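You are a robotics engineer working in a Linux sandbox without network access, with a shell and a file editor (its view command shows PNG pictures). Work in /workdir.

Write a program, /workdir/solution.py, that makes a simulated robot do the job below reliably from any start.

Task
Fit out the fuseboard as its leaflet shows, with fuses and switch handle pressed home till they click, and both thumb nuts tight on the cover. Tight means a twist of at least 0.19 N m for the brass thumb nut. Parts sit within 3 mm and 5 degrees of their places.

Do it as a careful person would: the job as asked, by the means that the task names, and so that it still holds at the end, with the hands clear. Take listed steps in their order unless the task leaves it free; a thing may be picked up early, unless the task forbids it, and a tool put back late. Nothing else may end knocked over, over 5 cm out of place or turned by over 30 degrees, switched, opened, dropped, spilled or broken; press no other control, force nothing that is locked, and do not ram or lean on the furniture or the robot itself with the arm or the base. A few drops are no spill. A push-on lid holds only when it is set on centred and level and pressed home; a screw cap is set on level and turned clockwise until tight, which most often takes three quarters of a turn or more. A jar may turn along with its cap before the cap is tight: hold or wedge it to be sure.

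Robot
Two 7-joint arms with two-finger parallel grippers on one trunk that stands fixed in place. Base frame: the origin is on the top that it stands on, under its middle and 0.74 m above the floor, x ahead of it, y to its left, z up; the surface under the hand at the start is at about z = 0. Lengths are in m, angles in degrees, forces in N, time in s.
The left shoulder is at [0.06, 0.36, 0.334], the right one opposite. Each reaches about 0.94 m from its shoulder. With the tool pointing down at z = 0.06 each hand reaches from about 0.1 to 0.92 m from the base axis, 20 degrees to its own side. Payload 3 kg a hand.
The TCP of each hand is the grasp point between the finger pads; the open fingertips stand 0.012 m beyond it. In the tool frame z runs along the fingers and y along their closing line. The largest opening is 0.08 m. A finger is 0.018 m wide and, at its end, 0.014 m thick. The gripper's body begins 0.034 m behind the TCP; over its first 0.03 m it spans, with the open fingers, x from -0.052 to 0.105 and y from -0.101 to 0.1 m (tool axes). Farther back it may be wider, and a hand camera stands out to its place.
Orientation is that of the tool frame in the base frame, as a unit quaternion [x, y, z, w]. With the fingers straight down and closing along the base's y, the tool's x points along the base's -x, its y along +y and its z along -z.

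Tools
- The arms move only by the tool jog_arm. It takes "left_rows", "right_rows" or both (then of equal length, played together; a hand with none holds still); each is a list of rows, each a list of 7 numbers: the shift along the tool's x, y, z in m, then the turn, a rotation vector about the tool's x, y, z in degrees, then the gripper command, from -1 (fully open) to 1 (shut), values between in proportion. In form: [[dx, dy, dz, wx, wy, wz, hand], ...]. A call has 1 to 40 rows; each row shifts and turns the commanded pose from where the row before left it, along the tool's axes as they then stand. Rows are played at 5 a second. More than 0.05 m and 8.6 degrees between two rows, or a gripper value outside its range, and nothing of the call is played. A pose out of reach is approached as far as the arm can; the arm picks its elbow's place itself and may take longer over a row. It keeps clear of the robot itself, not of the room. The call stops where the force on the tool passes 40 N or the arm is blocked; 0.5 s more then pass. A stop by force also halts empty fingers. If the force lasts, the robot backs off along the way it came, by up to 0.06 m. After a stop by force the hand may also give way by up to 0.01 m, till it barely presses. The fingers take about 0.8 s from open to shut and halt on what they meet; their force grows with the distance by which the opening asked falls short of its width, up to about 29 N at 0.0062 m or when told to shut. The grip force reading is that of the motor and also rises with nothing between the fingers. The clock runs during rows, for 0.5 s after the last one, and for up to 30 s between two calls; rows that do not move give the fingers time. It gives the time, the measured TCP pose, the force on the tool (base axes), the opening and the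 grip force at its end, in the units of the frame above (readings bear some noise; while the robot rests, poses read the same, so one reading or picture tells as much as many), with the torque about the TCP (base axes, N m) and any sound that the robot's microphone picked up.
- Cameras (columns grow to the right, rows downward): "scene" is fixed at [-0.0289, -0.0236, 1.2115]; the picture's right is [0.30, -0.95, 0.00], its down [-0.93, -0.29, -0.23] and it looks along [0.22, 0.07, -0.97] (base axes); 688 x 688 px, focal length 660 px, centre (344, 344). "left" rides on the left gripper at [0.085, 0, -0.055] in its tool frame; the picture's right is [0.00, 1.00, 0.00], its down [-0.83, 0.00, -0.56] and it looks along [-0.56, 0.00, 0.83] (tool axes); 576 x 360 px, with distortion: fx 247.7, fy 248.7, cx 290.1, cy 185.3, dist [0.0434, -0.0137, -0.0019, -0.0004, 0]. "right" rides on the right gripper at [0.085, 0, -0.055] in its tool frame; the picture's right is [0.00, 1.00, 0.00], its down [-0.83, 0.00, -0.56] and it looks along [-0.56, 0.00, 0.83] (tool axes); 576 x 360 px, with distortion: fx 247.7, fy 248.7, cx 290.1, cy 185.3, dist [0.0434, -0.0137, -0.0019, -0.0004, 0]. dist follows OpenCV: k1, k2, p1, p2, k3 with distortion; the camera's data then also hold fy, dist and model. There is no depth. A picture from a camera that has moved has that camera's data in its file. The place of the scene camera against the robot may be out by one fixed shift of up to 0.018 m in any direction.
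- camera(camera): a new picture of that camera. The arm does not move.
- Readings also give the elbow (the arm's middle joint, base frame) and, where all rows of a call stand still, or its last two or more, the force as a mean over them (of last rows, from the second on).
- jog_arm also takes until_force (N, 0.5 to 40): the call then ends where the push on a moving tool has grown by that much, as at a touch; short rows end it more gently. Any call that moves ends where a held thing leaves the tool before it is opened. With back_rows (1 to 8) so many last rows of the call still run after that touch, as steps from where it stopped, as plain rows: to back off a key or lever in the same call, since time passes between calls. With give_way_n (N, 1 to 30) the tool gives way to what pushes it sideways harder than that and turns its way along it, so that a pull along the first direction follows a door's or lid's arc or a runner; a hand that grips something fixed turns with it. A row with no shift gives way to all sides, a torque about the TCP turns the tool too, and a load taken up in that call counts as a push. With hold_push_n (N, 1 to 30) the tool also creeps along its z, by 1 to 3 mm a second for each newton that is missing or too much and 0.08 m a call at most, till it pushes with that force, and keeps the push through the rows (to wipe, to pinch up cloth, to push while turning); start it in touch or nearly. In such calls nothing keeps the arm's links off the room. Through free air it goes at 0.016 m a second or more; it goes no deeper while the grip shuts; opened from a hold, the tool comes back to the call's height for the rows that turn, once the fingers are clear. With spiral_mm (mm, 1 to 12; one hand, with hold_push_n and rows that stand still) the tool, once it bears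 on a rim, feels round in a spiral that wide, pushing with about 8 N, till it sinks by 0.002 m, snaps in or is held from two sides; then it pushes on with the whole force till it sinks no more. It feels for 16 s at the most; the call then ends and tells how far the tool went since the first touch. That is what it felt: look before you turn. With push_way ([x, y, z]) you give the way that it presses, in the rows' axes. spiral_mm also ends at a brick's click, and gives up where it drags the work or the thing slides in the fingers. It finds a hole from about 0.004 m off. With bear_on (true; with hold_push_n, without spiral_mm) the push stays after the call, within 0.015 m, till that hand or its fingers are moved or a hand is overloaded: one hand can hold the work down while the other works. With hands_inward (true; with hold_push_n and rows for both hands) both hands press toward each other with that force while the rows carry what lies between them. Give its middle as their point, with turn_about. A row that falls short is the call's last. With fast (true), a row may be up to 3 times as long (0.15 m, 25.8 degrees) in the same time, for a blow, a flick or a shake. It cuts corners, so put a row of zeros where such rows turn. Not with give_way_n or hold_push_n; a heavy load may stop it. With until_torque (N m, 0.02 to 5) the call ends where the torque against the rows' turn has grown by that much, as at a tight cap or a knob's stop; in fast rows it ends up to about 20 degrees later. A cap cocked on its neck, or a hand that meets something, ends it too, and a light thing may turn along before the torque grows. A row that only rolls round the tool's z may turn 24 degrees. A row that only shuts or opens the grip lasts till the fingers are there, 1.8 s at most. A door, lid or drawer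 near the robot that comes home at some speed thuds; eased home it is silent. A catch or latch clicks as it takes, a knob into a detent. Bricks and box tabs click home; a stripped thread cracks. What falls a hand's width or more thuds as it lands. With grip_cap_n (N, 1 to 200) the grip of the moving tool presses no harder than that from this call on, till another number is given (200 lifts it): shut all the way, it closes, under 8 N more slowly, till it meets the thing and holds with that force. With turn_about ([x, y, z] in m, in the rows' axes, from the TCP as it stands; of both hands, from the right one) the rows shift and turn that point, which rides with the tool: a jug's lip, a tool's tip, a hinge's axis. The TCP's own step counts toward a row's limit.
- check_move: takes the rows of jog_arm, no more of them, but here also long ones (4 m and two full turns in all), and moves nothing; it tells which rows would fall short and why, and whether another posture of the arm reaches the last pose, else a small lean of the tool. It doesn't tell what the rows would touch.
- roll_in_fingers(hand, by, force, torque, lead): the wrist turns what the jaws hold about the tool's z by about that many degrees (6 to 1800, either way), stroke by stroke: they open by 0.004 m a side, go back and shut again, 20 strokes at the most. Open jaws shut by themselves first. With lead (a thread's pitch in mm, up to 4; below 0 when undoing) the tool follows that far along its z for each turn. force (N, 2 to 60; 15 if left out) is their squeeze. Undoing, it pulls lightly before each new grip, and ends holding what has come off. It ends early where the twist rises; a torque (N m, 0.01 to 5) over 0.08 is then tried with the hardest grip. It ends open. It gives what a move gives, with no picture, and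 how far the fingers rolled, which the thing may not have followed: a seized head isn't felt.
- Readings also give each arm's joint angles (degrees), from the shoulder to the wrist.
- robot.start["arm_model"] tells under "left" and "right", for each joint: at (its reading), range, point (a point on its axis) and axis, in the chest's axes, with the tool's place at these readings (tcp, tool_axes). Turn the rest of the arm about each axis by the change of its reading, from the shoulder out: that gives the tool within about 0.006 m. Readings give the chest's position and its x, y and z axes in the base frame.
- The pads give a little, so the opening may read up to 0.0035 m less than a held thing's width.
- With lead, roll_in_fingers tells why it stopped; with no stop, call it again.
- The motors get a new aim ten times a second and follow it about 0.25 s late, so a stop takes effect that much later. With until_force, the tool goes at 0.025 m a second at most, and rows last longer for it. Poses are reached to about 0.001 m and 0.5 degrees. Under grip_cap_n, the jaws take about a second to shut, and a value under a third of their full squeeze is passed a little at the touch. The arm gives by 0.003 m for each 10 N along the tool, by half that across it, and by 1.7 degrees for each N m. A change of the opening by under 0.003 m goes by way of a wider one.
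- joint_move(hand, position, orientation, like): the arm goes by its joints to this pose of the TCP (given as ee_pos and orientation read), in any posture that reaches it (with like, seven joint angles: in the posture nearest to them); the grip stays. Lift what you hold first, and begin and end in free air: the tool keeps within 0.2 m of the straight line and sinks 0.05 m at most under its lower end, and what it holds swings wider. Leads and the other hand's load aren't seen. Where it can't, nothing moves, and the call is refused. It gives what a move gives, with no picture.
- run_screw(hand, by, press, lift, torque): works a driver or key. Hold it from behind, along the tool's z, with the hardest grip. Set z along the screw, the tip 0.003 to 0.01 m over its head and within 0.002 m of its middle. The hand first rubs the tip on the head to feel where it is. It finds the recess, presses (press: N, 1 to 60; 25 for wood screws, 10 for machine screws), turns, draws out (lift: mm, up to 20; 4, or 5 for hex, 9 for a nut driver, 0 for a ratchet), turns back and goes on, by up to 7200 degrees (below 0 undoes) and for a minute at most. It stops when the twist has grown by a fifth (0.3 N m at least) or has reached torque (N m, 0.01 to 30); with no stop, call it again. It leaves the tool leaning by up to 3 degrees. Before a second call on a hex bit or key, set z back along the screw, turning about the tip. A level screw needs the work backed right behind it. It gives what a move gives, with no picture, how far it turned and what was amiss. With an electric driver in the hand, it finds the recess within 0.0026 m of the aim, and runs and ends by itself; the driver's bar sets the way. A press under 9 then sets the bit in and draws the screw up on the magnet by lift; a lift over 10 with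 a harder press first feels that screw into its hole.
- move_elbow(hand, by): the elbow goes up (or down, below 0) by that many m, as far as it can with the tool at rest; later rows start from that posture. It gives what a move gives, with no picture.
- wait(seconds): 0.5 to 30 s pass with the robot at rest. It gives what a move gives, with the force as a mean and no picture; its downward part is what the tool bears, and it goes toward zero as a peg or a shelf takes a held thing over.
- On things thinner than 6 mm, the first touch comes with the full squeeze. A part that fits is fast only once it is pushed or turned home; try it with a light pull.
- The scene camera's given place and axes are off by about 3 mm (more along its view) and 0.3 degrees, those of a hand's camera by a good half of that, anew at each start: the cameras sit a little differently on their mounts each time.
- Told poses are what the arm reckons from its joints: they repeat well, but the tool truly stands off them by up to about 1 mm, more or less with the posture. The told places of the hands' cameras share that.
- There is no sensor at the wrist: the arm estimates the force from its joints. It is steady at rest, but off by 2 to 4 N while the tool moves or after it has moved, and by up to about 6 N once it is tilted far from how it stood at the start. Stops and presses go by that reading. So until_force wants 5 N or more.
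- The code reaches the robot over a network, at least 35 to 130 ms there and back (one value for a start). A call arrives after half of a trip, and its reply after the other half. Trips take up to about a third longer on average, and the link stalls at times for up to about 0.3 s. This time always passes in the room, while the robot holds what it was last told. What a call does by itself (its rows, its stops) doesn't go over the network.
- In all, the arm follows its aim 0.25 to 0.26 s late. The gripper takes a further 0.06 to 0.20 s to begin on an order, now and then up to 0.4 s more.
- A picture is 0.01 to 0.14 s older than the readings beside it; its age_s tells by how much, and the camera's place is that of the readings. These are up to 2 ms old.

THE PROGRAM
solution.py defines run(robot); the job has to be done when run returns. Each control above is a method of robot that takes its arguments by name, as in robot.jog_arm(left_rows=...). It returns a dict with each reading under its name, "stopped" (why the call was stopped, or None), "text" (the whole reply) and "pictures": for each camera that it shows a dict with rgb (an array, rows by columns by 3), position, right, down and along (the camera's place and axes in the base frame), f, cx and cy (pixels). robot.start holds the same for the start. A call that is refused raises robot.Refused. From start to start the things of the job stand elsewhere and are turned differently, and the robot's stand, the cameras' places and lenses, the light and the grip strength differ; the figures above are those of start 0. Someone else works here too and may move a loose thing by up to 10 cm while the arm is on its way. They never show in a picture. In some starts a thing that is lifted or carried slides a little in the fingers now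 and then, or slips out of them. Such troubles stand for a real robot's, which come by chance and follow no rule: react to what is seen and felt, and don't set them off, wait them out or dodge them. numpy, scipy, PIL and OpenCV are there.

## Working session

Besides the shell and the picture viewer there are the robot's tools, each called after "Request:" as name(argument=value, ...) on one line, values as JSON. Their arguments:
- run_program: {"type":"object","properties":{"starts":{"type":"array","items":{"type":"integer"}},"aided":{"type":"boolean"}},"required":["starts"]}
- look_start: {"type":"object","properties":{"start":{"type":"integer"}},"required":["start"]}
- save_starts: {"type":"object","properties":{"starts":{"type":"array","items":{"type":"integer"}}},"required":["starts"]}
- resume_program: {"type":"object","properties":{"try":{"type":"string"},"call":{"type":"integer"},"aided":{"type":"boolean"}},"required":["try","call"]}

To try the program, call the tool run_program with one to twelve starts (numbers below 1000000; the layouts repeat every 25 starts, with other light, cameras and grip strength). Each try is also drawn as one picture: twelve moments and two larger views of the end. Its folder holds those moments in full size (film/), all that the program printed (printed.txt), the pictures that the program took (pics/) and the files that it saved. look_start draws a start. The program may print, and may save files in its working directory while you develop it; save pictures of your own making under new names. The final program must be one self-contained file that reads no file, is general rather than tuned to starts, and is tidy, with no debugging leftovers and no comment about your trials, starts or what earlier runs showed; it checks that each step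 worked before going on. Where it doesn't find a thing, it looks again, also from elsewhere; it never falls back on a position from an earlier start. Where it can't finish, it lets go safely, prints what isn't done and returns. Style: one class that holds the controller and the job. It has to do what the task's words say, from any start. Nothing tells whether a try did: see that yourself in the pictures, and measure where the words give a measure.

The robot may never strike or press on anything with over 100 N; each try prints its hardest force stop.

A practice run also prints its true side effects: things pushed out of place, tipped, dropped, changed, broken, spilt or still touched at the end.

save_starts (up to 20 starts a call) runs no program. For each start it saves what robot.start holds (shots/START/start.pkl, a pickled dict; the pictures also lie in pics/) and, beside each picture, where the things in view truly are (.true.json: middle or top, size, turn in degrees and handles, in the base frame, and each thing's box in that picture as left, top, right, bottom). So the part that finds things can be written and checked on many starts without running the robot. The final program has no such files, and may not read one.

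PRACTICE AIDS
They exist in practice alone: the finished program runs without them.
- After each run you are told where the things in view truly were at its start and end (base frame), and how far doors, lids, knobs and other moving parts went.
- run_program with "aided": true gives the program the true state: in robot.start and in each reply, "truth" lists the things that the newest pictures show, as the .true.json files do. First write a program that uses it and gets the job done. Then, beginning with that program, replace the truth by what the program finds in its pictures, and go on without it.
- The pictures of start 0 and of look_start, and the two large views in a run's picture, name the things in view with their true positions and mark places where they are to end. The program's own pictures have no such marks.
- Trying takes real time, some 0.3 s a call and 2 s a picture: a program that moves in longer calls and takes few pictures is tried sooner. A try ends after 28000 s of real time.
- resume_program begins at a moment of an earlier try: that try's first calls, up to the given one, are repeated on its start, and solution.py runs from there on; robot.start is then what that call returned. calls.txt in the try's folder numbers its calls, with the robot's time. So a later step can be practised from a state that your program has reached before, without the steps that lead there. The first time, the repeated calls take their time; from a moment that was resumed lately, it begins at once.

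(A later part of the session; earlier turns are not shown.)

Request:
run_program(starts=[13])

```text
start 13: the program crashed; ended at 60 s after 35 calls; force stops 0; side effects: none; picture: runs/007_start13/film.png
truly, at the start (base frame, m): spare fuseboard middle [0.27, -0.059, 0.06], turned -92.0 degrees; red fuse shield middle [0.564, -0.351, 0.008], turned 145.0 degrees; blue fuse shield middle [0.232, -0.32, 0.008], turned -161.0 degrees; white fuse shield middle [0.245, -0.499, 0.008], turned -66.0 degrees; green fuse shield middle [0.403, -0.415, 0.008], turned -58.0 degrees; white fuse shield middle [0.439, -0.123, 0.008], turned -148.0 degrees; yellow fuse shield middle [0.445, -0.26, 0.008], turned 80.0 degrees; clear fuse cover middle [0.446, 0.267, 0.033], turned 103.0 degrees; red fuse carrier middle [0.444, -0.02, 0.02], turned 10.0 degrees; blue fuse carrier middle [0.122, 0.138, 0.02], turned 13.0 degrees; yellow fuse carrier middle [0.212, 0.456, 0.02], turned 156.0 degrees; main switch handle middle [0.35, -0.301, 0.012], turned -176.0 degrees; brass thumb nut middle [0.303, -0.325, 0.007], turned 84.0 degrees; brass thumb nut middle [0.254, -0.432, 0.007], turned -144.0 degrees; fuseboard leaflet middle [0.618, -0.029, 0.133], turned -90.0 degrees
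truly, at the end (base frame, m): spare fuseboard middle [0.27, -0.059, 0.06], turned -92.0 degrees; red fuse shield middle [0.564, -0.351, 0.008], turned 145.0 degrees; blue fuse shield middle [0.232, -0.32, 0.008], turned -161.0 degrees; white fuse shield middle [0.245, -0.499, 0.008], turned -66.0 degrees; green fuse shield middle [0.403, -0.415, 0.008], turned -58.0 degrees; white fuse shield middle [0.439, -0.123, 0.008], turned -148.0 degrees; yellow fuse shield middle [0.445, -0.26, 0.008], turned 80.0 degrees; clear fuse cover middle [0.446, 0.267, 0.033], turned 103.0 degrees; red fuse carrier middle [0.444, -0.02, 0.02], turned 10.0 degrees; blue fuse carrier middle [0.122, 0.138, 0.02], turned 13.0 degrees; yellow fuse carrier middle [0.212, 0.456, 0.02], turned 156.0 degrees; main switch handle middle [0.35, -0.301, 0.012], turned -176.0 degrees; brass thumb nut middle [0.303, -0.325, 0.007], turned 84.0 degrees; brass thumb nut middle [0.254, -0.432, 0.007], turned -144.0 degrees; poacher lid middle [0.305, 0.86, 0.032], turned -90.0 degrees
s the last pose)
right [ 0.22 -0.44  0.2 ] ike 0.0582 want [  8. -24. -26. 163. 162. -31.  27.] refused it found no way there; nothing moved
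right [ 0.4  -0.45  0.3 ] ike 0.0000 want [-12. -33.  -3. 156.  -2.  58. -13.] got [-12. -33.  -3. 156.  -2.  58. -13.] err [ 0.  -0.2 -0.1] 0.2 t 2.9 sim 4.8 None []
right [ 0.2  -0.44  0.1 ] ike 0.1163 want [ -30.  -25.   -0.  172.   -0.   48. -180.] refused it found no way there; nothing moved
right hand would fall short: row 34, 35 (row 34: joint 4, 7 at its end (1 is at the shoulder); short by 0.003 m and 1.0 degrees; another posture of the arm reaches the last pose)
right [ 0.2  -0.44  0.18] ike 0.0449 want [   9.  -60.  -53.  172.  -37.   83. -148.] got [  24.  -82.  -71.  174.  -52.  101. -132.] err [ 0.   0.2 -0.3] 0.5 t 2.1 sim 3.7 None []
right [ 0.4  -0.45  0.3 ] ike 0.0000 want [-12. -33.  -3. 156.  -2.  58. -13.] got [-12. -33.  -3. 156.  -2.  57. -13.] err [ 0.6 -0.2 -0.2] 0.4 t 2.1 sim 3.5 None []
right [ 0.2  -0.44  0.1 ] ike 0.0427 want [-63.  21.  38. 152. 162. -31.  21.] refused it found no way there; nothing moved
right hand would fall short: row 34, 35 (row 34: joint 4, 7 at its end (1 is at the shoulder); short by 0.005 m and 2.0 degrees; another posture of the arm reaches the last pose)
right [ 0.2  -0.44  0.18] ike 0.0444 want [  10.  -61.  -54.  172.  -38.   83. -148.] got [  23.  -82.  -71.  174.  -52.  101. -132.] err [ 0.2  0.3 -0.2] 0.3 t 3.0 sim 3.8 None []
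right [ 0.4  -0.45  0.3 ] ike 0.0000 want [-12. -33.  -3. 156.  -2.  58. -13.] got [-12. -33.  -3. 156.  -2.  58. -13.] err [ 0.3 -0.4  0. ] 0.3 t 2.2 sim 3.5 None []
right [ 0.1  -0.51  0.1 ] ike 0.0383 want [-114.   21.   41.  153.  162.  -31.   25.] refused it found no way there; nothing moved
Traceback (most recent call last):
  File "solution.py", line 95, in run
    print(robot.check_move(right_rows=d.rows(h,np.array(p)*[1,1,0]+[0,0,.02],down(yaw,pitch),step=.01))['text'])
          ~~~~~~~~~~~~~~~~^^^^^^^^^^^^^^^^^^^^^^^^^^^^^^^^^^^^^^^^^^^^^^^^^^^^^^^^^^^^^^^^^^^^^^^^^^^^^
Refused: the rows must be a list of 1 to 40 entries
```

```bash
cd /workdir; ls; ls dev tmp runs; cat dev/base.py dev/kin0.py; cat runs/007_start13/printed.txt | head -80
```

```text
dev
pics
runs
shots
solution.py
start0
tmp
dev:
base.py
e1.py
e2.py
e3.py
geo.py
kin0.py
measure.py

runs:
003_start4
004_start4
005_start4
006_start4
007_start13

tmp:
M.pkl
a.png
b.png
ba.py
c.png
h.png
lay.png
m0.png
m1.png
m1.py
m2.png
m2.py
m3.png
m3.py
m4.png
mm.py
mont.py
n.png
o1.py
o2.py
offL.npy
pk.py
qb.pkl
qb2.pkl
s.png
tr.py
tr2.py
v.png
import numpy as np, time, pickle, cv2
from scipy.spatial.transform import Rotation as Rot
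np.set_printoptions(precision=4,suppress=True,linewidth=160)
def down(yaw=0,pitch=0,roll=0):
    return Rot.from_euler('z',yaw,degrees=True)*Rot.from_euler('y',pitch,degrees=True)*Rot.from_euler('x',roll,degrees=True)*Rot.from_quat([0,1,0,0])
CAMP=np.array([0.085,0,-0.055]); CAMA=np.array([-0.5616,0,0.8274])
def view(target,dist,yaw,pitch):
    R=down(yaw,pitch)
    return np.array(target)-R.apply(CAMA)*dist-R.apply(CAMP),R
class Dev:
    def __init__(s,robot):
        s.robot=robot; s.r=robot.start; s.g={'left':-1,'right':-1}; s.n=0; s.log=[]
        s.cmd={h:s.pose(h) for h in('left','right')}
    def pose(s,h): return np.array(s.r[h+'_ee_pos']), Rot.from_quat(s.r[h+'_orientation'])
    def rows(s,h,p1,R1,step=0.045,astep=8,fromcmd=False):
        p0,R0=s.cmd[h] if fromcmd else s.pose(h)
        d=np.array(p1)-p0; w=(R0.inv()*R1).as_rotvec()
        n=int(max(1,np.ceil(np.linalg.norm(d)/step),np.ceil(np.degrees(np.linalg.norm(w))/astep)))
        rows=[]
        for i in range(n):
            R=R0*Rot.from_rotvec(w*i/n)
            rows.append([*map(float,R.inv().apply(d/n)),*map(float,np.degrees(w/n)),s.g[h]])
        return rows
    def jog(s,h,rows,**k):
        s.r=s.robot.jog_arm(**{h+'_rows':rows},**k); s.log.append({a:b for a,b in s.r.items() if a!='pictures'})
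        return s.r
    def extra(s):
        keep=[l for l in s.r['text'].split('\n') if not l.startswith(('left_','right_','chest','clock')) and 'joints allow' not in l]
        return keep
    def say(s,h,tag=''):
        r=s.r
        print(tag,h,r['clock'],r[h+'_ee_pos'],r[h+'_orientation'],'F',r[h+'_wrist_force'],'T',r[h+'_wrist_torque'],'w',r[h+'_width'],r[h+'_finger_force'],r['stopped'],s.extra())
    def go(s,h,p,R,step=0.045,astep=8,still=0,fromcmd=False,quiet=False,**k):
        rows=s.rows(h,p,R,step,astep,fromcmd)+[[0]*6+[s.g[h]]]*still
        s.jog(h,rows,**k); s.cmd[h]=(np.array(p),R)
        q,Q=s.pose(h)
        if not quiet: print('go',h,np.array(p),'err mm',((q-p)*1000).round(1),'deg',np.degrees((Q*R.inv()).as_rotvec()).round(2),'q',s.r[h+'_joint angles'],'F',s.r[h+'_wrist_force'],s.r['stopped'],s.extra())
    def grip(s,h,g,n=1,**k):
        s.g[h]=g; s.jog(h,[[0]*6+[g]]*n,**k); s.say(h,'grip')
    def shot(s,c,name=''):
        r=s.robot.camera(camera=c)
        d=dict(r['pictures'][c]); d['cam']=c; d['truth']=r.get('truth'); d['read']={a:b for a,b in s.r.items() if a not in('pictures','truth')}
        pickle.dump(d,open(f'{s.n:03d}_{name}.pkl','wb')); s.n+=1
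        return d
def frame(rotation=np.eye(3), position=(0, 0, 0)):
    T = np.eye(4); T[:3, :3] = rotation; T[:3, 3] = position
    return T
def chain(model, chest):
    point = np.array(model['point']) + chest
    axis = np.array(model['axis']); axis /= np.linalg.norm(axis, axis=1, keepdims=True)
    K = np.cross(np.eye(3), axis[:, None])
    tool = frame(Rot.from_matrix(np.array(model['tool_axes']).T).as_matrix(), np.array(model['tcp']) + chest)
    return dict(point=point, axis=axis, K=K, K2=K @ K, tool=tool, at=np.radians(model['at']), lim=np.radians(model['range']))
def fk(a, q):
    d = (q - a['at'])[..., None, None]
    R = np.eye(3) + np.sin(d) * a['K'] + (1 - np.cos(d)) * a['K2']
    E = np.zeros(q.shape + (4, 4)); E[..., :3, :3] = R; E[..., 3, 3] = 1
    E[..., :3, 3] = a['point'] - (R @ a['point'][..., None])[..., 0]
    for i in range(1, 7): E[:, i] = E[:, i - 1] @ E[:, i]
    P = (E[..., :3, :3] @ a['point'][..., None])[..., 0] + E[..., :3, 3]
    A = (E[..., :3, :3] @ a['axis'][..., None])[..., 0]
    return E[:, 6] @ a['tool'], P, A
def ik(a, T, q, it=60):
    q = q.copy()
    for _ in range(it):
        F, P, A = fk(a, q)
        e = np.c_[T[..., :3, 3] - F[:, :3, 3], 0.3 * Rot.from_matrix(T[..., :3, :3] @ F[:, :3, :3].transpose(0, 2, 1)).as_rotvec()]
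        J = np.concatenate([np.cross(A, F[:, None, :3, 3] - P), 0.3 * A], 2).transpose(0, 2, 1)
        n = np.linalg.norm(e, axis=1)
        dq = (J.transpose(0, 2, 1) @ np.linalg.solve(J @ J.transpose(0, 2, 1) + (1e-5 + .05 * n ** 2)[:, None, None] * np.eye(6), e[..., None]))[..., 0]
        q = np.clip(q + dq / np.maximum(1, abs(dq).max(1) / .4)[:, None], a['lim'][:, 0] + .03, a['lim'][:, 1] - .03)
    return q, n
left [0.1  0.72 0.36] ike 0.0000 want [-83. -35.  -1. 148.  -0.  67.   7.] got [-82. -35.  -2. 148.  -1.  67.   7.] err [-0.9 -0.4  0. ] 0.2 t 2.6 sim 4.1 None []
right [ 0.45 -0.2   0.2 ] ike 0.0000 want [ 21.  -9.   1. 151.   0.  38.  22.] got [ 20.  -9.   2. 151.   0.  38.  22.] err [-0.1  0.5  0.3] 0.2 t 1.7 sim 2.3 None []
right [ 0.45 -0.3   0.25] ike 0.0000 want [  9. -20.  -1. 153.  -0.  47. -21.] got [ 10. -20.  -1. 153.  -0.  47. -21.] err [ 0.   0.2 -0.2] 0.3 t 1.8 sim 1.8 None []
right [ 0.45 -0.2   0.2 ] ike 0.0000 want [  2. -10.  20. 151.   5.  38.  18.] got [  4.  -9.  19. 151.   5.  38.  18.] err [-0.1 -0.3  0.1] 0.3 t 1.2 sim 1.6 None []
right [ 0.45 -0.3   0.25] ike 0.0000 want [ -8. -21.  18. 153.   8.  47. -28.] got [ -9. -21.  18. 153.   9.  47. -28.] err [ 0.2 -0.2  0.1] 0.3 t 1.2 sim 1.9 None []
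right [ 0.45 -0.2   0.2 ] ike 0.0000 want [ 40.  -9. -18. 151.  -5.  38.  26.] got [ 38.  -9. -16. 151.  -4.  38.  25.] err [ 0.1  0.2 -0.6] 0.4 t 2.3 sim 2.1 None []
right [ 0.45 -0.3   0.25] ike 0.0000 want [ 27. -21. -19. 153.  -9.  47. -14.] got [ 26. -21. -18. 153.  -8.  47. -15.] err [-0.3  0.  -0.5] 0.2 t 1.0 sim 1.7 None []
right [ 0.45 -0.2   0.2 ] ike 0.0000 want [-19. -12.  43. 151.  13.  39.  13.] got [-19. -12.  42. 151.  12.  39.  14.] err [-0.3  0.  -0.5] 0.4 t 1.3 sim 2.4 None []
right [ 0.45 -0.3   0.25] ike 0.0000 want [-28. -25.  38. 152.  20.  49. -36.] got [-30. -25.  40. 152.  21.  50. -37.] err [ 0.2 -0.2 -0.1] 0.2 t 1.7 sim 2.0 None []
right [ 0.45 -0.2   0.2 ] ike 0.0000 want [ 62. -12. -40. 151. -12.  39.  31.] got [ 62. -12. -41. 151. -12.  39.  31.] err [0.1 0.  0.2] 0.1 t 1.8 sim 3.4 None []
right [ 0.45 -0.3   0.25] ike 0.0000 want [ 47. -25. -39. 152. -20.  50.  -6.] got [ 45. -24. -37. 152. -19.  49.  -7.] err [0.1 0.  0. ] 0.1 t 1.6 sim 1.6 None []
right [ 0.45 -0.2   0.2 ] ike 0.0000 want [-34. -16.  58. 150.  22.  40.   7.] got [-32. -15.  56. 150.  20.  40.   8.] err [0.  0.  0.5] 0.3 t 2.0 sim 3.4 None []
right [ 0.45 -0.3   0.25] ike 0.0000 want [-38. -29.  48. 152.  27.  52. -42.] got [-35. -27.  45. 152.  25.  51. -40.] err [-0.1 -0.1  0.4] 0.2 t 1.7 sim 1.9 None []
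right [ 0.45 -0.2   0.2 ] ike 0.0000 want [ 21.  -9.   1. 151.   0.  38.  22.] got [ 20.  -9.   2. 151.   1.  38.  22.] err [-0.1  0.1 -0.1] 0.3 t 1.5 sim 2.3 None []
right [ 0.45 -0.3   0.25] ike 0.0000 want [  9. -20.  -1. 153.  -0.  47. -21.] got [ 10. -20.  -1. 153.  -0.  47. -21.] err [-0.4  0.1  0.3] 0.2 t 1.0 sim 1.8 None []
right [ 0.4  -0.45  0.3 ] ike 0.0000 want [-12. -33.  -3. 156.  -2.  58. -13.] got [-12. -34.  -3. 156.  -2.  57. -14.] err [ 0.1 -0.3  0.4] 0.4 t 0.9 sim 1.5 None []
right [ 0.22 -0.44  0.12] ike 0.0000 want [ 32. -10. -50. 166. 160. -22.  31.] got [ 32. -10. -50. 166. 159. -22.  32.] err [-0.2  0.5 -0.2] 0.4 t 2.6 sim 4.5 None []
right hand would fall short: row 1, 2, 3, 4, 5, 6, 7, 8, 9, 10 (row 1: the arm would meet the robot's body; short by 0.004 m and 0.0 degrees; another posture of the arm reaches the last pose)
right [ 0.22 -0.44  0.2 ] ike 0.0582 want [  8. -24. -26. 163. 162. -31.  27.] refused it found no way there; nothing moved
right [ 0.4  -0.45  0.3 ] ike 0.0000 want [-12. -33.  -3. 156.  -2.  58. -13.] got [-12. -33.  -3. 156.  -2.  58. -13.] err [ 0.  -0.2 -0.1] 0.2 t 2.9 sim 4.8 None []
right [ 0.2  -0.44  0.1 ] ike 0.1163 want [ -30.  -25.   -0.  172.   -0.   48. -180.] refused it found no way there; nothing moved
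right hand would fall short: row 34, 35 (row 34: joint 4, 7 at its end (1 is at the shoulder); short by 0.003 m and 1.0 degrees; another posture of the arm reaches the last pose)
right [ 0.2  -0.44  0.18] ike 0.0449 want [   9.  -60.  -53.  172.  -37.   83. -148.] got [  24.  -82.  -71.  174.  -52.  101. -132.] err [ 0.   0.2 -0.3] 0.5 t 2.1 sim 3.7 None []
right [ 0.4  -0.45  0.3 ] ike 0.0000 want [-12. -33.  -3. 156.  -2.  58. -13.] got [-12. -33.  -3. 156.  -2.  57. -13.] err [ 0.6 -0.2 -0.2] 0.4 t 2.1 sim 3.5 None []
right [ 0.2  -0.44  0.1 ] ike 0.0427 want [-63.  21.  38. 152. 162. -31.  21.] refused it found no way there; nothing moved
right hand would fall short: row 34, 35 (row 34: joint 4, 7 at its end (1 is at the shoulder); short by 0.005 m and 2.0 degrees; another posture of the arm reaches the last pose)
right [ 0.2  -0.44  0.18] ike 0.0444 want [  10.  -61.  -54.  172.  -38.   83. -148.] got [  23.  -82.  -71.  174.  -52.  101. -132.] err [ 0.2  0.3 -0.2] 0.3 t 3.0 sim 3.8 None []
right [ 0.4  -0.45  0.3 ] ike 0.0000 want [-12. -33.  -3. 156.  -2.  58. -13.] got [-12. -33.  -3. 156.  -2.  58. -13.] err [ 0.3 -0.4  0. ] 0.3 t 2.2 sim 3.5 None []
right [ 0.1  -0.51  0.1 ] ike 0.0383 want [-114.   21.   41.  153.  162.  -31.   25.] refused it found no way there; nothing moved
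Traceback (most recent call last):
  File "solution.py", line 95, in run
    print(robot.check_move(right_rows=d.rows(h,np.array(p)*[1,1,0]+[0,0,.02],down(yaw,pitch),step=.01))['text'])
          ~~~~~~~~~~~~~~~~^^^^^^^^^^^^^^^^^^^^^^^^^^^^^^^^^^^^^^^^^^^^^^^^^^^^^^^^^^^^^^^^^^^^^^^^^^^^^
Refused: the rows must be a list of 1 to 40 entries
```

```bash
cd /workdir; cat dev/geo.py; cat dev/measure.py; cat dev/e3.py; cat tmp/mm.py tmp/pk.py
```

```text
import numpy as np, cv2, pickle, glob, json
from scipy.spatial.transform import Rotation as Rot
np.set_printoptions(precision=4,suppress=True,linewidth=160)
def load(run,pat='*'):
    return [pickle.load(open(f,'rb')) for f in sorted(glob.glob(f'/workdir/runs/{run}/[0-9]*_{pat}.pkl'))]
def camR(p):
    M=np.array([p['right'],p['down'],p['along']]).T
    u,_,v=np.linalg.svd(M); return u@v
def proj(p,X,off=np.zeros(6)):
    R=camR(p); c=np.array(p['position'])+R@off[:3]; R=R@Rot.from_rotvec(off[3:]).as_matrix()
    Y=(X-c)@R; z=Y[...,2]; x=Y[...,0]/z; y=Y[...,1]/z
    if 'dist' in p:
        k1,k2,p1,p2,k3=p['dist']; r2=x*x+y*y; s=1+r2*(k1+r2*(k2+r2*k3))
        x,y=x*s+2*p1*x*y+p2*(r2+2*x*x),y*s+p1*(r2+2*y*y)+2*p2*x*y
    return np.stack([p['f']*x+p['cx']-.5,p.get('fy',p['f'])*y+p['cy']-.5],-1)
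def ortho(p,o,ex,ey,xr,yr,res,off=np.zeros(6),grid=0.01):
    xs=np.arange(xr[0],xr[1],res); ys=np.arange(yr[1],yr[0],-res)
    X=np.array(o)+xs[None,:,None]*np.array(ex)+ys[:,None,None]*np.array(ey)
    uv=proj(p,X,off).astype(np.float32)
    im=cv2.remap(p['rgb'][:,:,::-1],uv[...,0],uv[...,1],cv2.INTER_CUBIC)
    im=(255*(im/255.)**0.75).astype(np.uint8)
    if grid:
        ov=im.copy()
        for k in range(int(np.ceil(xr[0]/grid)),int(xr[1]/grid)+1):
            u=int(round((k*grid-xr[0])/res)); cv2.line(ov,(u,0),(u,im.shape[0]),(0,255,255) if k==0 else (255,255,255),1); cv2.putText(im,str(round(k*grid*1000)),(u+2,12),0,.4,(0,255,255),1);cv2.putText(ov,str(round(k*grid*1000)),(u+2,12),0,.4,(0,255,255),1)
        for k in range(int(np.ceil(yr[0]/grid)),int(yr[1]/grid)+1):
            v=int(round((yr[1]-k*grid)/res)); cv2.line(ov,(0,v),(im.shape[1],v),(0,255,255) if k==0 else (255,255,255),1); cv2.putText(im,str(round(k*grid*1000)),(2,v-2),0,.4,(0,255,255),1);cv2.putText(ov,str(round(k*grid*1000)),(2,v-2),0,.4,(0,255,255),1)
        im=cv2.addWeighted(im,.75,ov,.25,0)
    return im
"""Development tool: fits the dimensions of parametric models to edges in many pictures."""
import sys; sys.path.insert(0,'/workdir/dev')
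from geo import *
from scipy.spatial import ConvexHull
from scipy.optimize import least_squares
def ring(hx,hy,z,r=0,x=0,y=0):
    if r==0: return np.array([[x+a*hx,y+b*hy,z] for a,b in[(1,1),(-1,1),(-1,-1),(1,-1)]])
    out=[]
    for k,(a,b) in enumerate([(1,1),(-1,1),(-1,-1),(1,-1)]):
        for t in np.radians(90*k+np.array([0,45,90])): out.append([x+a*(hx-r)+r*np.cos(t),y+b*(hy-r)+r*np.sin(t),z])
    return np.array(out)
def disc(r,z,n=24,x=0,y=0,ph=0):
    t=np.arange(n)*2*np.pi/n+ph; return np.c_[x+r*np.cos(t),y+r*np.sin(t),np.full(n,z)]
def block(hx,hy,z0,z1,r=0,x=0,y=0,top=0,bot=0):
    L=[ring(hx,hy,z0+bot,r,x,y),ring(hx,hy,z1-top,r,x,y)]
    for b,z,s in((top,z1,-1),(bot,z0,1)):
        if b: L+= [ring(hx-.29*b,hy-.29*b,z+s*.29*b,max(r-.29*b,.05),x,y),ring(hx-b,hy-b,z,max(r-b,.05),x,y)]
    return np.vstack(L)
def topo(solids,marks,step):
    E=[];planes=[];o=0
    for S in solids:
        h=ConvexHull(S); planes.append(np.unique(h.equations.round(7),axis=0))
        for i,(tri,nb) in enumerate(zip(h.simplices,h.neighbors)):
            for k in range(3):
                j=nb[k]; n1,n2=h.equations[i,:3],h.equations[j,:3]
                if j>i and n1@n2<.9995: E.append((o+tri[k-1],o+tri[k-2],n1,n2,n1@n2<.5))
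        o+=len(S)
    for M,n in marks:
        for k in range(len(M)): E.append((o+k-1 if k else o+len(M)-1,o+k,np.array(n),np.array(n),True))
        o+=len(M)
    V=np.vstack(list(solids)+[m for m,_ in marks]); out=[]
    for a,b,n1,n2,sh in E:
        l=np.linalg.norm(V[a]-V[b]); 
        if l<.9: continue
        n=max(1,int(l/step))
        for t in (np.arange(n)+1)/(n+1): out.append((a,b,t,n1,n2,sh))
    return [np.array(c) for c in zip(*out)],planes
def verts(m): return np.vstack(list(m[0])+[a for a,_ in m[1]])
def hidden(X,c,planes):
    hid=np.zeros(len(X),bool); d=c-X
    for pl in planes:
        a=X@pl[:,:3].T+pl[:,3]+.1; b=d@pl[:,:3].T
        with np.errstate(divide='ignore',invalid='ignore'): t=-a/b
        lo=np.where(b<0,t,0).max(1); hi=np.where(b>=0,t,1).min(1)
        hid|=np.maximum(lo,0)<np.minimum(hi,1)
    return hid
def search(img,uv,nrm,rng):
    s=np.arange(-rng-1,rng+1.01,.5); tg=np.c_[-nrm[:,1],nrm[:,0]]
    acc=0
    for k in(-.8,0,.8):
        Q=(uv[:,None]+s[None,:,None]*nrm[:,None]+k*tg[:,None]).astype(np.float32)
        acc=acc+cv2.remap(img,Q[...,0],Q[...,1],cv2.INTER_CUBIC)/3
    g=np.linalg.norm(acc[:,2:]-acc[:,:-2],axis=2); s=s[1:-1]
    pk=(g[:,1:-1]>=g[:,:-2])&(g[:,1:-1]>g[:,2:])
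    sc=pk*g[:,1:-1]*np.exp(-.5*(s[1:-1]/(.6*rng))**2); k=sc.argmax(1)+1; i=np.arange(len(uv))
    a,b,c=g[i,k-1],g[i,k],g[i,k+1]
    return s[k]+.25*(a-c)/np.minimum(a-2*b+c,-1e-6), b*(sc.max(1)>0)
def fingers(w):
    out=[]
    for s in(1,-1):
        out.append(np.array([[x,s*(w/2+y),z] for x in(-11,11) for y,z in[(-1,14),(16,14),(-1,-8),(27,-30),(27,-45),(-1,-45)]]))
    return [np.unique(ConvexHull(S).equations.round(7),axis=0) for S in out]
def measure(model,prm,free,obs,step=1.5,draw=None,ranges=(4,3,2,1.5,1.5),minc=8):
    """obs: list of (picture, function prm->(R,t) in mm, function prm->mount offset)"""
    prm=dict(prm)
    for p,_,_ in obs: p['img']=cv2.GaussianBlur(p['rgb'].astype(np.float32),(0,0),.5)
    for rng in ranges:
        m=model(prm); (A,B,T,N1,N2,SH),planes=topo(*m,step); V=verts(m); C=[]
        for p,pose,off in obs:
            R,t=pose(prm); o=off(prm); X=V[A]+(V[B]-V[A])*T[:,None]
            c=(np.array(p['position'])+camR(p)@o[:3])*1000; cl=(c-t)@R; v=cl-X
            f1=(N1*v).sum(1)>0; f2=(N2*v).sum(1)>0
            ok=((f1^f2)|(SH&f1&f2))&~hidden(X,cl,planes)
            W=X@R.T+t; h=p['cam']; tp=np.array(p['read'][h+'_ee_pos'])*1000; tR=Rot.from_quat(p['read'][h+'_orientation']).as_matrix()
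            ok&=~hidden((W-tp)@tR,(c-tp)@tR,fingers(p['read'][h+'_width']*1000))
            uv=proj(p,W/1000,o); tg=(V[B]-V[A])@R.T; tg/=np.linalg.norm(tg,axis=1)[:,None]; e=proj(p,(W+.1*tg)/1000,o)-uv
            le=np.linalg.norm(e,axis=1); n=np.c_[e[:,1],-e[:,0]]/le[:,None]
            ok&=(uv>6).all(1)&(uv<[570,354]).all(1)&((W-c)@camR(p)[:,2]>20)
            i=np.flatnonzero(ok)
            if len(i)==0: C.append((i,uv[i],n[i],np.zeros(0),uv[i])); continue
            s,g=search(p['img'],uv[i],n[i],rng); k=g>minc
            C.append((i[k],(uv[i]+s[:,None]*n[i])[k],n[i][k],np.minimum(1,g[k]/30),uv[i]))
        def res(x):
            q={**prm,**dict(zip(free,x))}; V=verts(model(q)); X=V[A]+(V[B]-V[A])*T[:,None]; out=[]
            for (p,pose,off),(i,m_,n,w,_) in zip(obs,C):
                R,t=pose(q); out.append(((proj(p,(X[i]@R.T+t)/1000,off(q))-m_)*n).sum(1)*w)
            return np.concatenate(out+[(x-x0)*.3])
        x0=np.array([prm[k] for k in free],float)
        r=least_squares(res,x0,loss='cauchy',f_scale=rng/5,diff_step=None,max_nfev=12); prm.update(zip(free,r.x))
    sd=np.sqrt(np.diag(np.linalg.inv(r.jac.T@r.jac)))*.3
    print('n',len(r.fun),'med',np.median(abs(r.fun)).round(3),'  '.join(f'{k}={prm[k]:.2f}({s:.2f})' for k,s in zip(free,sd)))
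    if draw:
        ims=[]
        for (p,_,_),(i,m_,n,w,uv) in list(zip(obs,C))[:8]:
            if not len(uv): continue
            lo=np.maximum(uv.min(0)-8,0).astype(int); hi=np.minimum(uv.max(0)+8,[575,359]).astype(int); sc=min(480/(hi[0]-lo[0]),400/(hi[1]-lo[1]))
            im=cv2.warpAffine(p['rgb'][:,:,::-1].copy(),np.array([[sc,0,-sc*lo[0]],[0,sc,-sc*lo[1]]]),(480,400),flags=cv2.INTER_CUBIC)
            for u in uv: cv2.circle(im,tuple(np.round((u-lo)*sc).astype(int)),1,(0,255,0),-1)
            ims.append(im[::-1,::-1])
        while len(ims)%4: ims.append(ims[0]*0)
        cv2.imwrite(draw,np.vstack([np.hstack(ims[i:i+4]) for i in range(0,len(ims),4)]))
    return prm
def flat(k=''): return lambda q:(Rot.from_euler('z',q['yaw'+k],degrees=True).as_matrix(),np.array([q['X'+k],q['Y'+k],q.get('Z'+k,0)]))
def mount(k): return lambda q:np.array([q[k+'0']/1e3,q[k+'1']/1e3,q[k+'2']/1e3,*np.radians([q[k+'3'],q[k+'4'],q[k+'5']])])
def mprm(k,o): return {k+str(i):(o[i]*1e3 if i<3 else np.degrees(o[i])) for i in range(6)}
UP=(0,0,1)
def run(robot):
    d=Dev(robot)
    arms={h:chain(robot.start['arm_model'][h],np.array(robot.start['chest position'])) for h in('left','right')}
    def JM(h,p,Q,seed,check=True):
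        a=arms[h]; q,e=ik(a,frame(Q.as_matrix(),p),np.radians([seed]))
        t=time.time();c=d.r['clock']
        try:
            d.r=robot.joint_move(hand=h,position=[float(x) for x in p],orientation=[float(x) for x in Q.as_quat()],like=[float(x) for x in np.degrees(q[0])]); d.cmd[h]=(np.array(p),Q)
            pp,QQ=d.pose(h)
            print(h,np.round(p,3),'ike %.4f'%e[0],'want',np.degrees(q[0]).round(0),'got',np.round(d.r[h+'_joint angles']),'err',((pp-p)*1000).round(1),np.degrees((QQ*Q.inv()).magnitude()).round(1),'t %.1f sim %.1f'%(time.time()-t,d.r['clock']-c),d.r['stopped'],d.extra())
        except robot.Refused as ex: print(h,np.round(p,3),'ike %.4f'%e[0],'want',np.degrees(q[0]).round(0),'refused',ex)
    h='right'
    JM('left',[0.1,0.72,0.36],down(90),[-80,-25,0,140,0,60,0])
    for q3 in(0,20,-20,45,-45,70,0):
        JM(h,[0.45,-0.2,0.2],down(0),[20-q3,-10,q3,150,0,40,20])
        JM(h,[0.45,-0.3,0.25],down(30),[10-q3,-10,q3,150,0,40,-20])
    d.shot('scene','arms')
    # close to the base
    for p,yaw,pitch,seed in[([.22,-.44,.12],150,0,[0,10,0,170,130,30,0]),([.2,-.44,.1],150,-25,[-30,10,0,170,0,-10,-170]),([.2,-.44,.1],150,-25,[-30,10,0,170,120,30,-50]),([.1,-.51,.1],100,-25,[-80,10,0,170,120,30,-50]),([.1,-.51,.1],100,-25,[-80,10,0,170,-120,30,-50]),([.1,-.51,.1],100,-35,[-80,10,0,170,0,-20,-170]),([.1,-.49,.06],100,-25,[-80,10,0,170,120,30,-50])]:
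        JM(h,[0.4,-0.45,0.3],down(0),[-10,-20,0,150,0,60,-10])
        JM(h,p,down(yaw,pitch),seed)
        d.shot('scene','arms')
        print(robot.check_move(right_rows=d.rows(h,np.array(p)*[1,1,0]+[0,0,.02],down(yaw,pitch),step=.01))['text'])
        JM(h,np.array(p)+[0,0,.08],down(yaw,pitch),d.r[h+'_joint angles'])
    JM(h,[0.4,-0.45,0.3],down(0),[-10,-20,0,150,0,60,-10])
import sys,cv2,numpy as np
# montage: out cols scale rot files...
out,cols,sc,rot=sys.argv[1],int(sys.argv[2]),float(sys.argv[3]),int(sys.argv[4])
ims=[]
for f in sys.argv[5:]:
    im=cv2.imread(f)
    if rot: im=im[::-1,::-1].copy()
    im=cv2.resize(im,None,fx=sc,fy=sc,interpolation=cv2.INTER_CUBIC if sc>1 else cv2.INTER_AREA)
    cv2.putText(im,f.split('/')[-1][:-4],(5,18),0,.6,(0,255,255),2)
    ims.append(im)
h=max(i.shape[0] for i in ims);w=max(i.shape[1] for i in ims)
ims=[np.pad(i,((0,h-i.shape[0]),(0,w-i.shape[1]),(0,0))) for i in ims]
while len(ims)%cols: ims.append(ims[0]*0)
cv2.imwrite(out,np.vstack([np.hstack(ims[i:i+cols]) for i in range(0,len(ims),cols)]))
import sys,cv2,numpy as np,pickle
out,cols,sc=sys.argv[1],int(sys.argv[2]),float(sys.argv[3])
ims=[]
for f in sys.argv[4:]:
    p=pickle.load(open(f,'rb')); im=p['rgb'][:,:,::-1]
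    if p['cam']!='scene': im=im[::-1,::-1]
    im=cv2.resize(im.copy(),None,fx=sc,fy=sc,interpolation=cv2.INTER_CUBIC if sc>1 else cv2.INTER_AREA)
    cv2.putText(im,f.split('/')[-1][:-4],(5,18),0,.6,(0,255,255),2)
    ims.append(im)
h=max(i.shape[0] for i in ims);w=max(i.shape[1] for i in ims)
ims=[np.pad(i,((0,h-i.shape[0]),(0,w-i.shape[1]),(0,0))) for i in ims]
while len(ims)%cols: ims.append(ims[0]*0)
cv2.imwrite(out,np.vstack([np.hstack(ims[i:i+cols]) for i in range(0,len(ims),cols)]))
```

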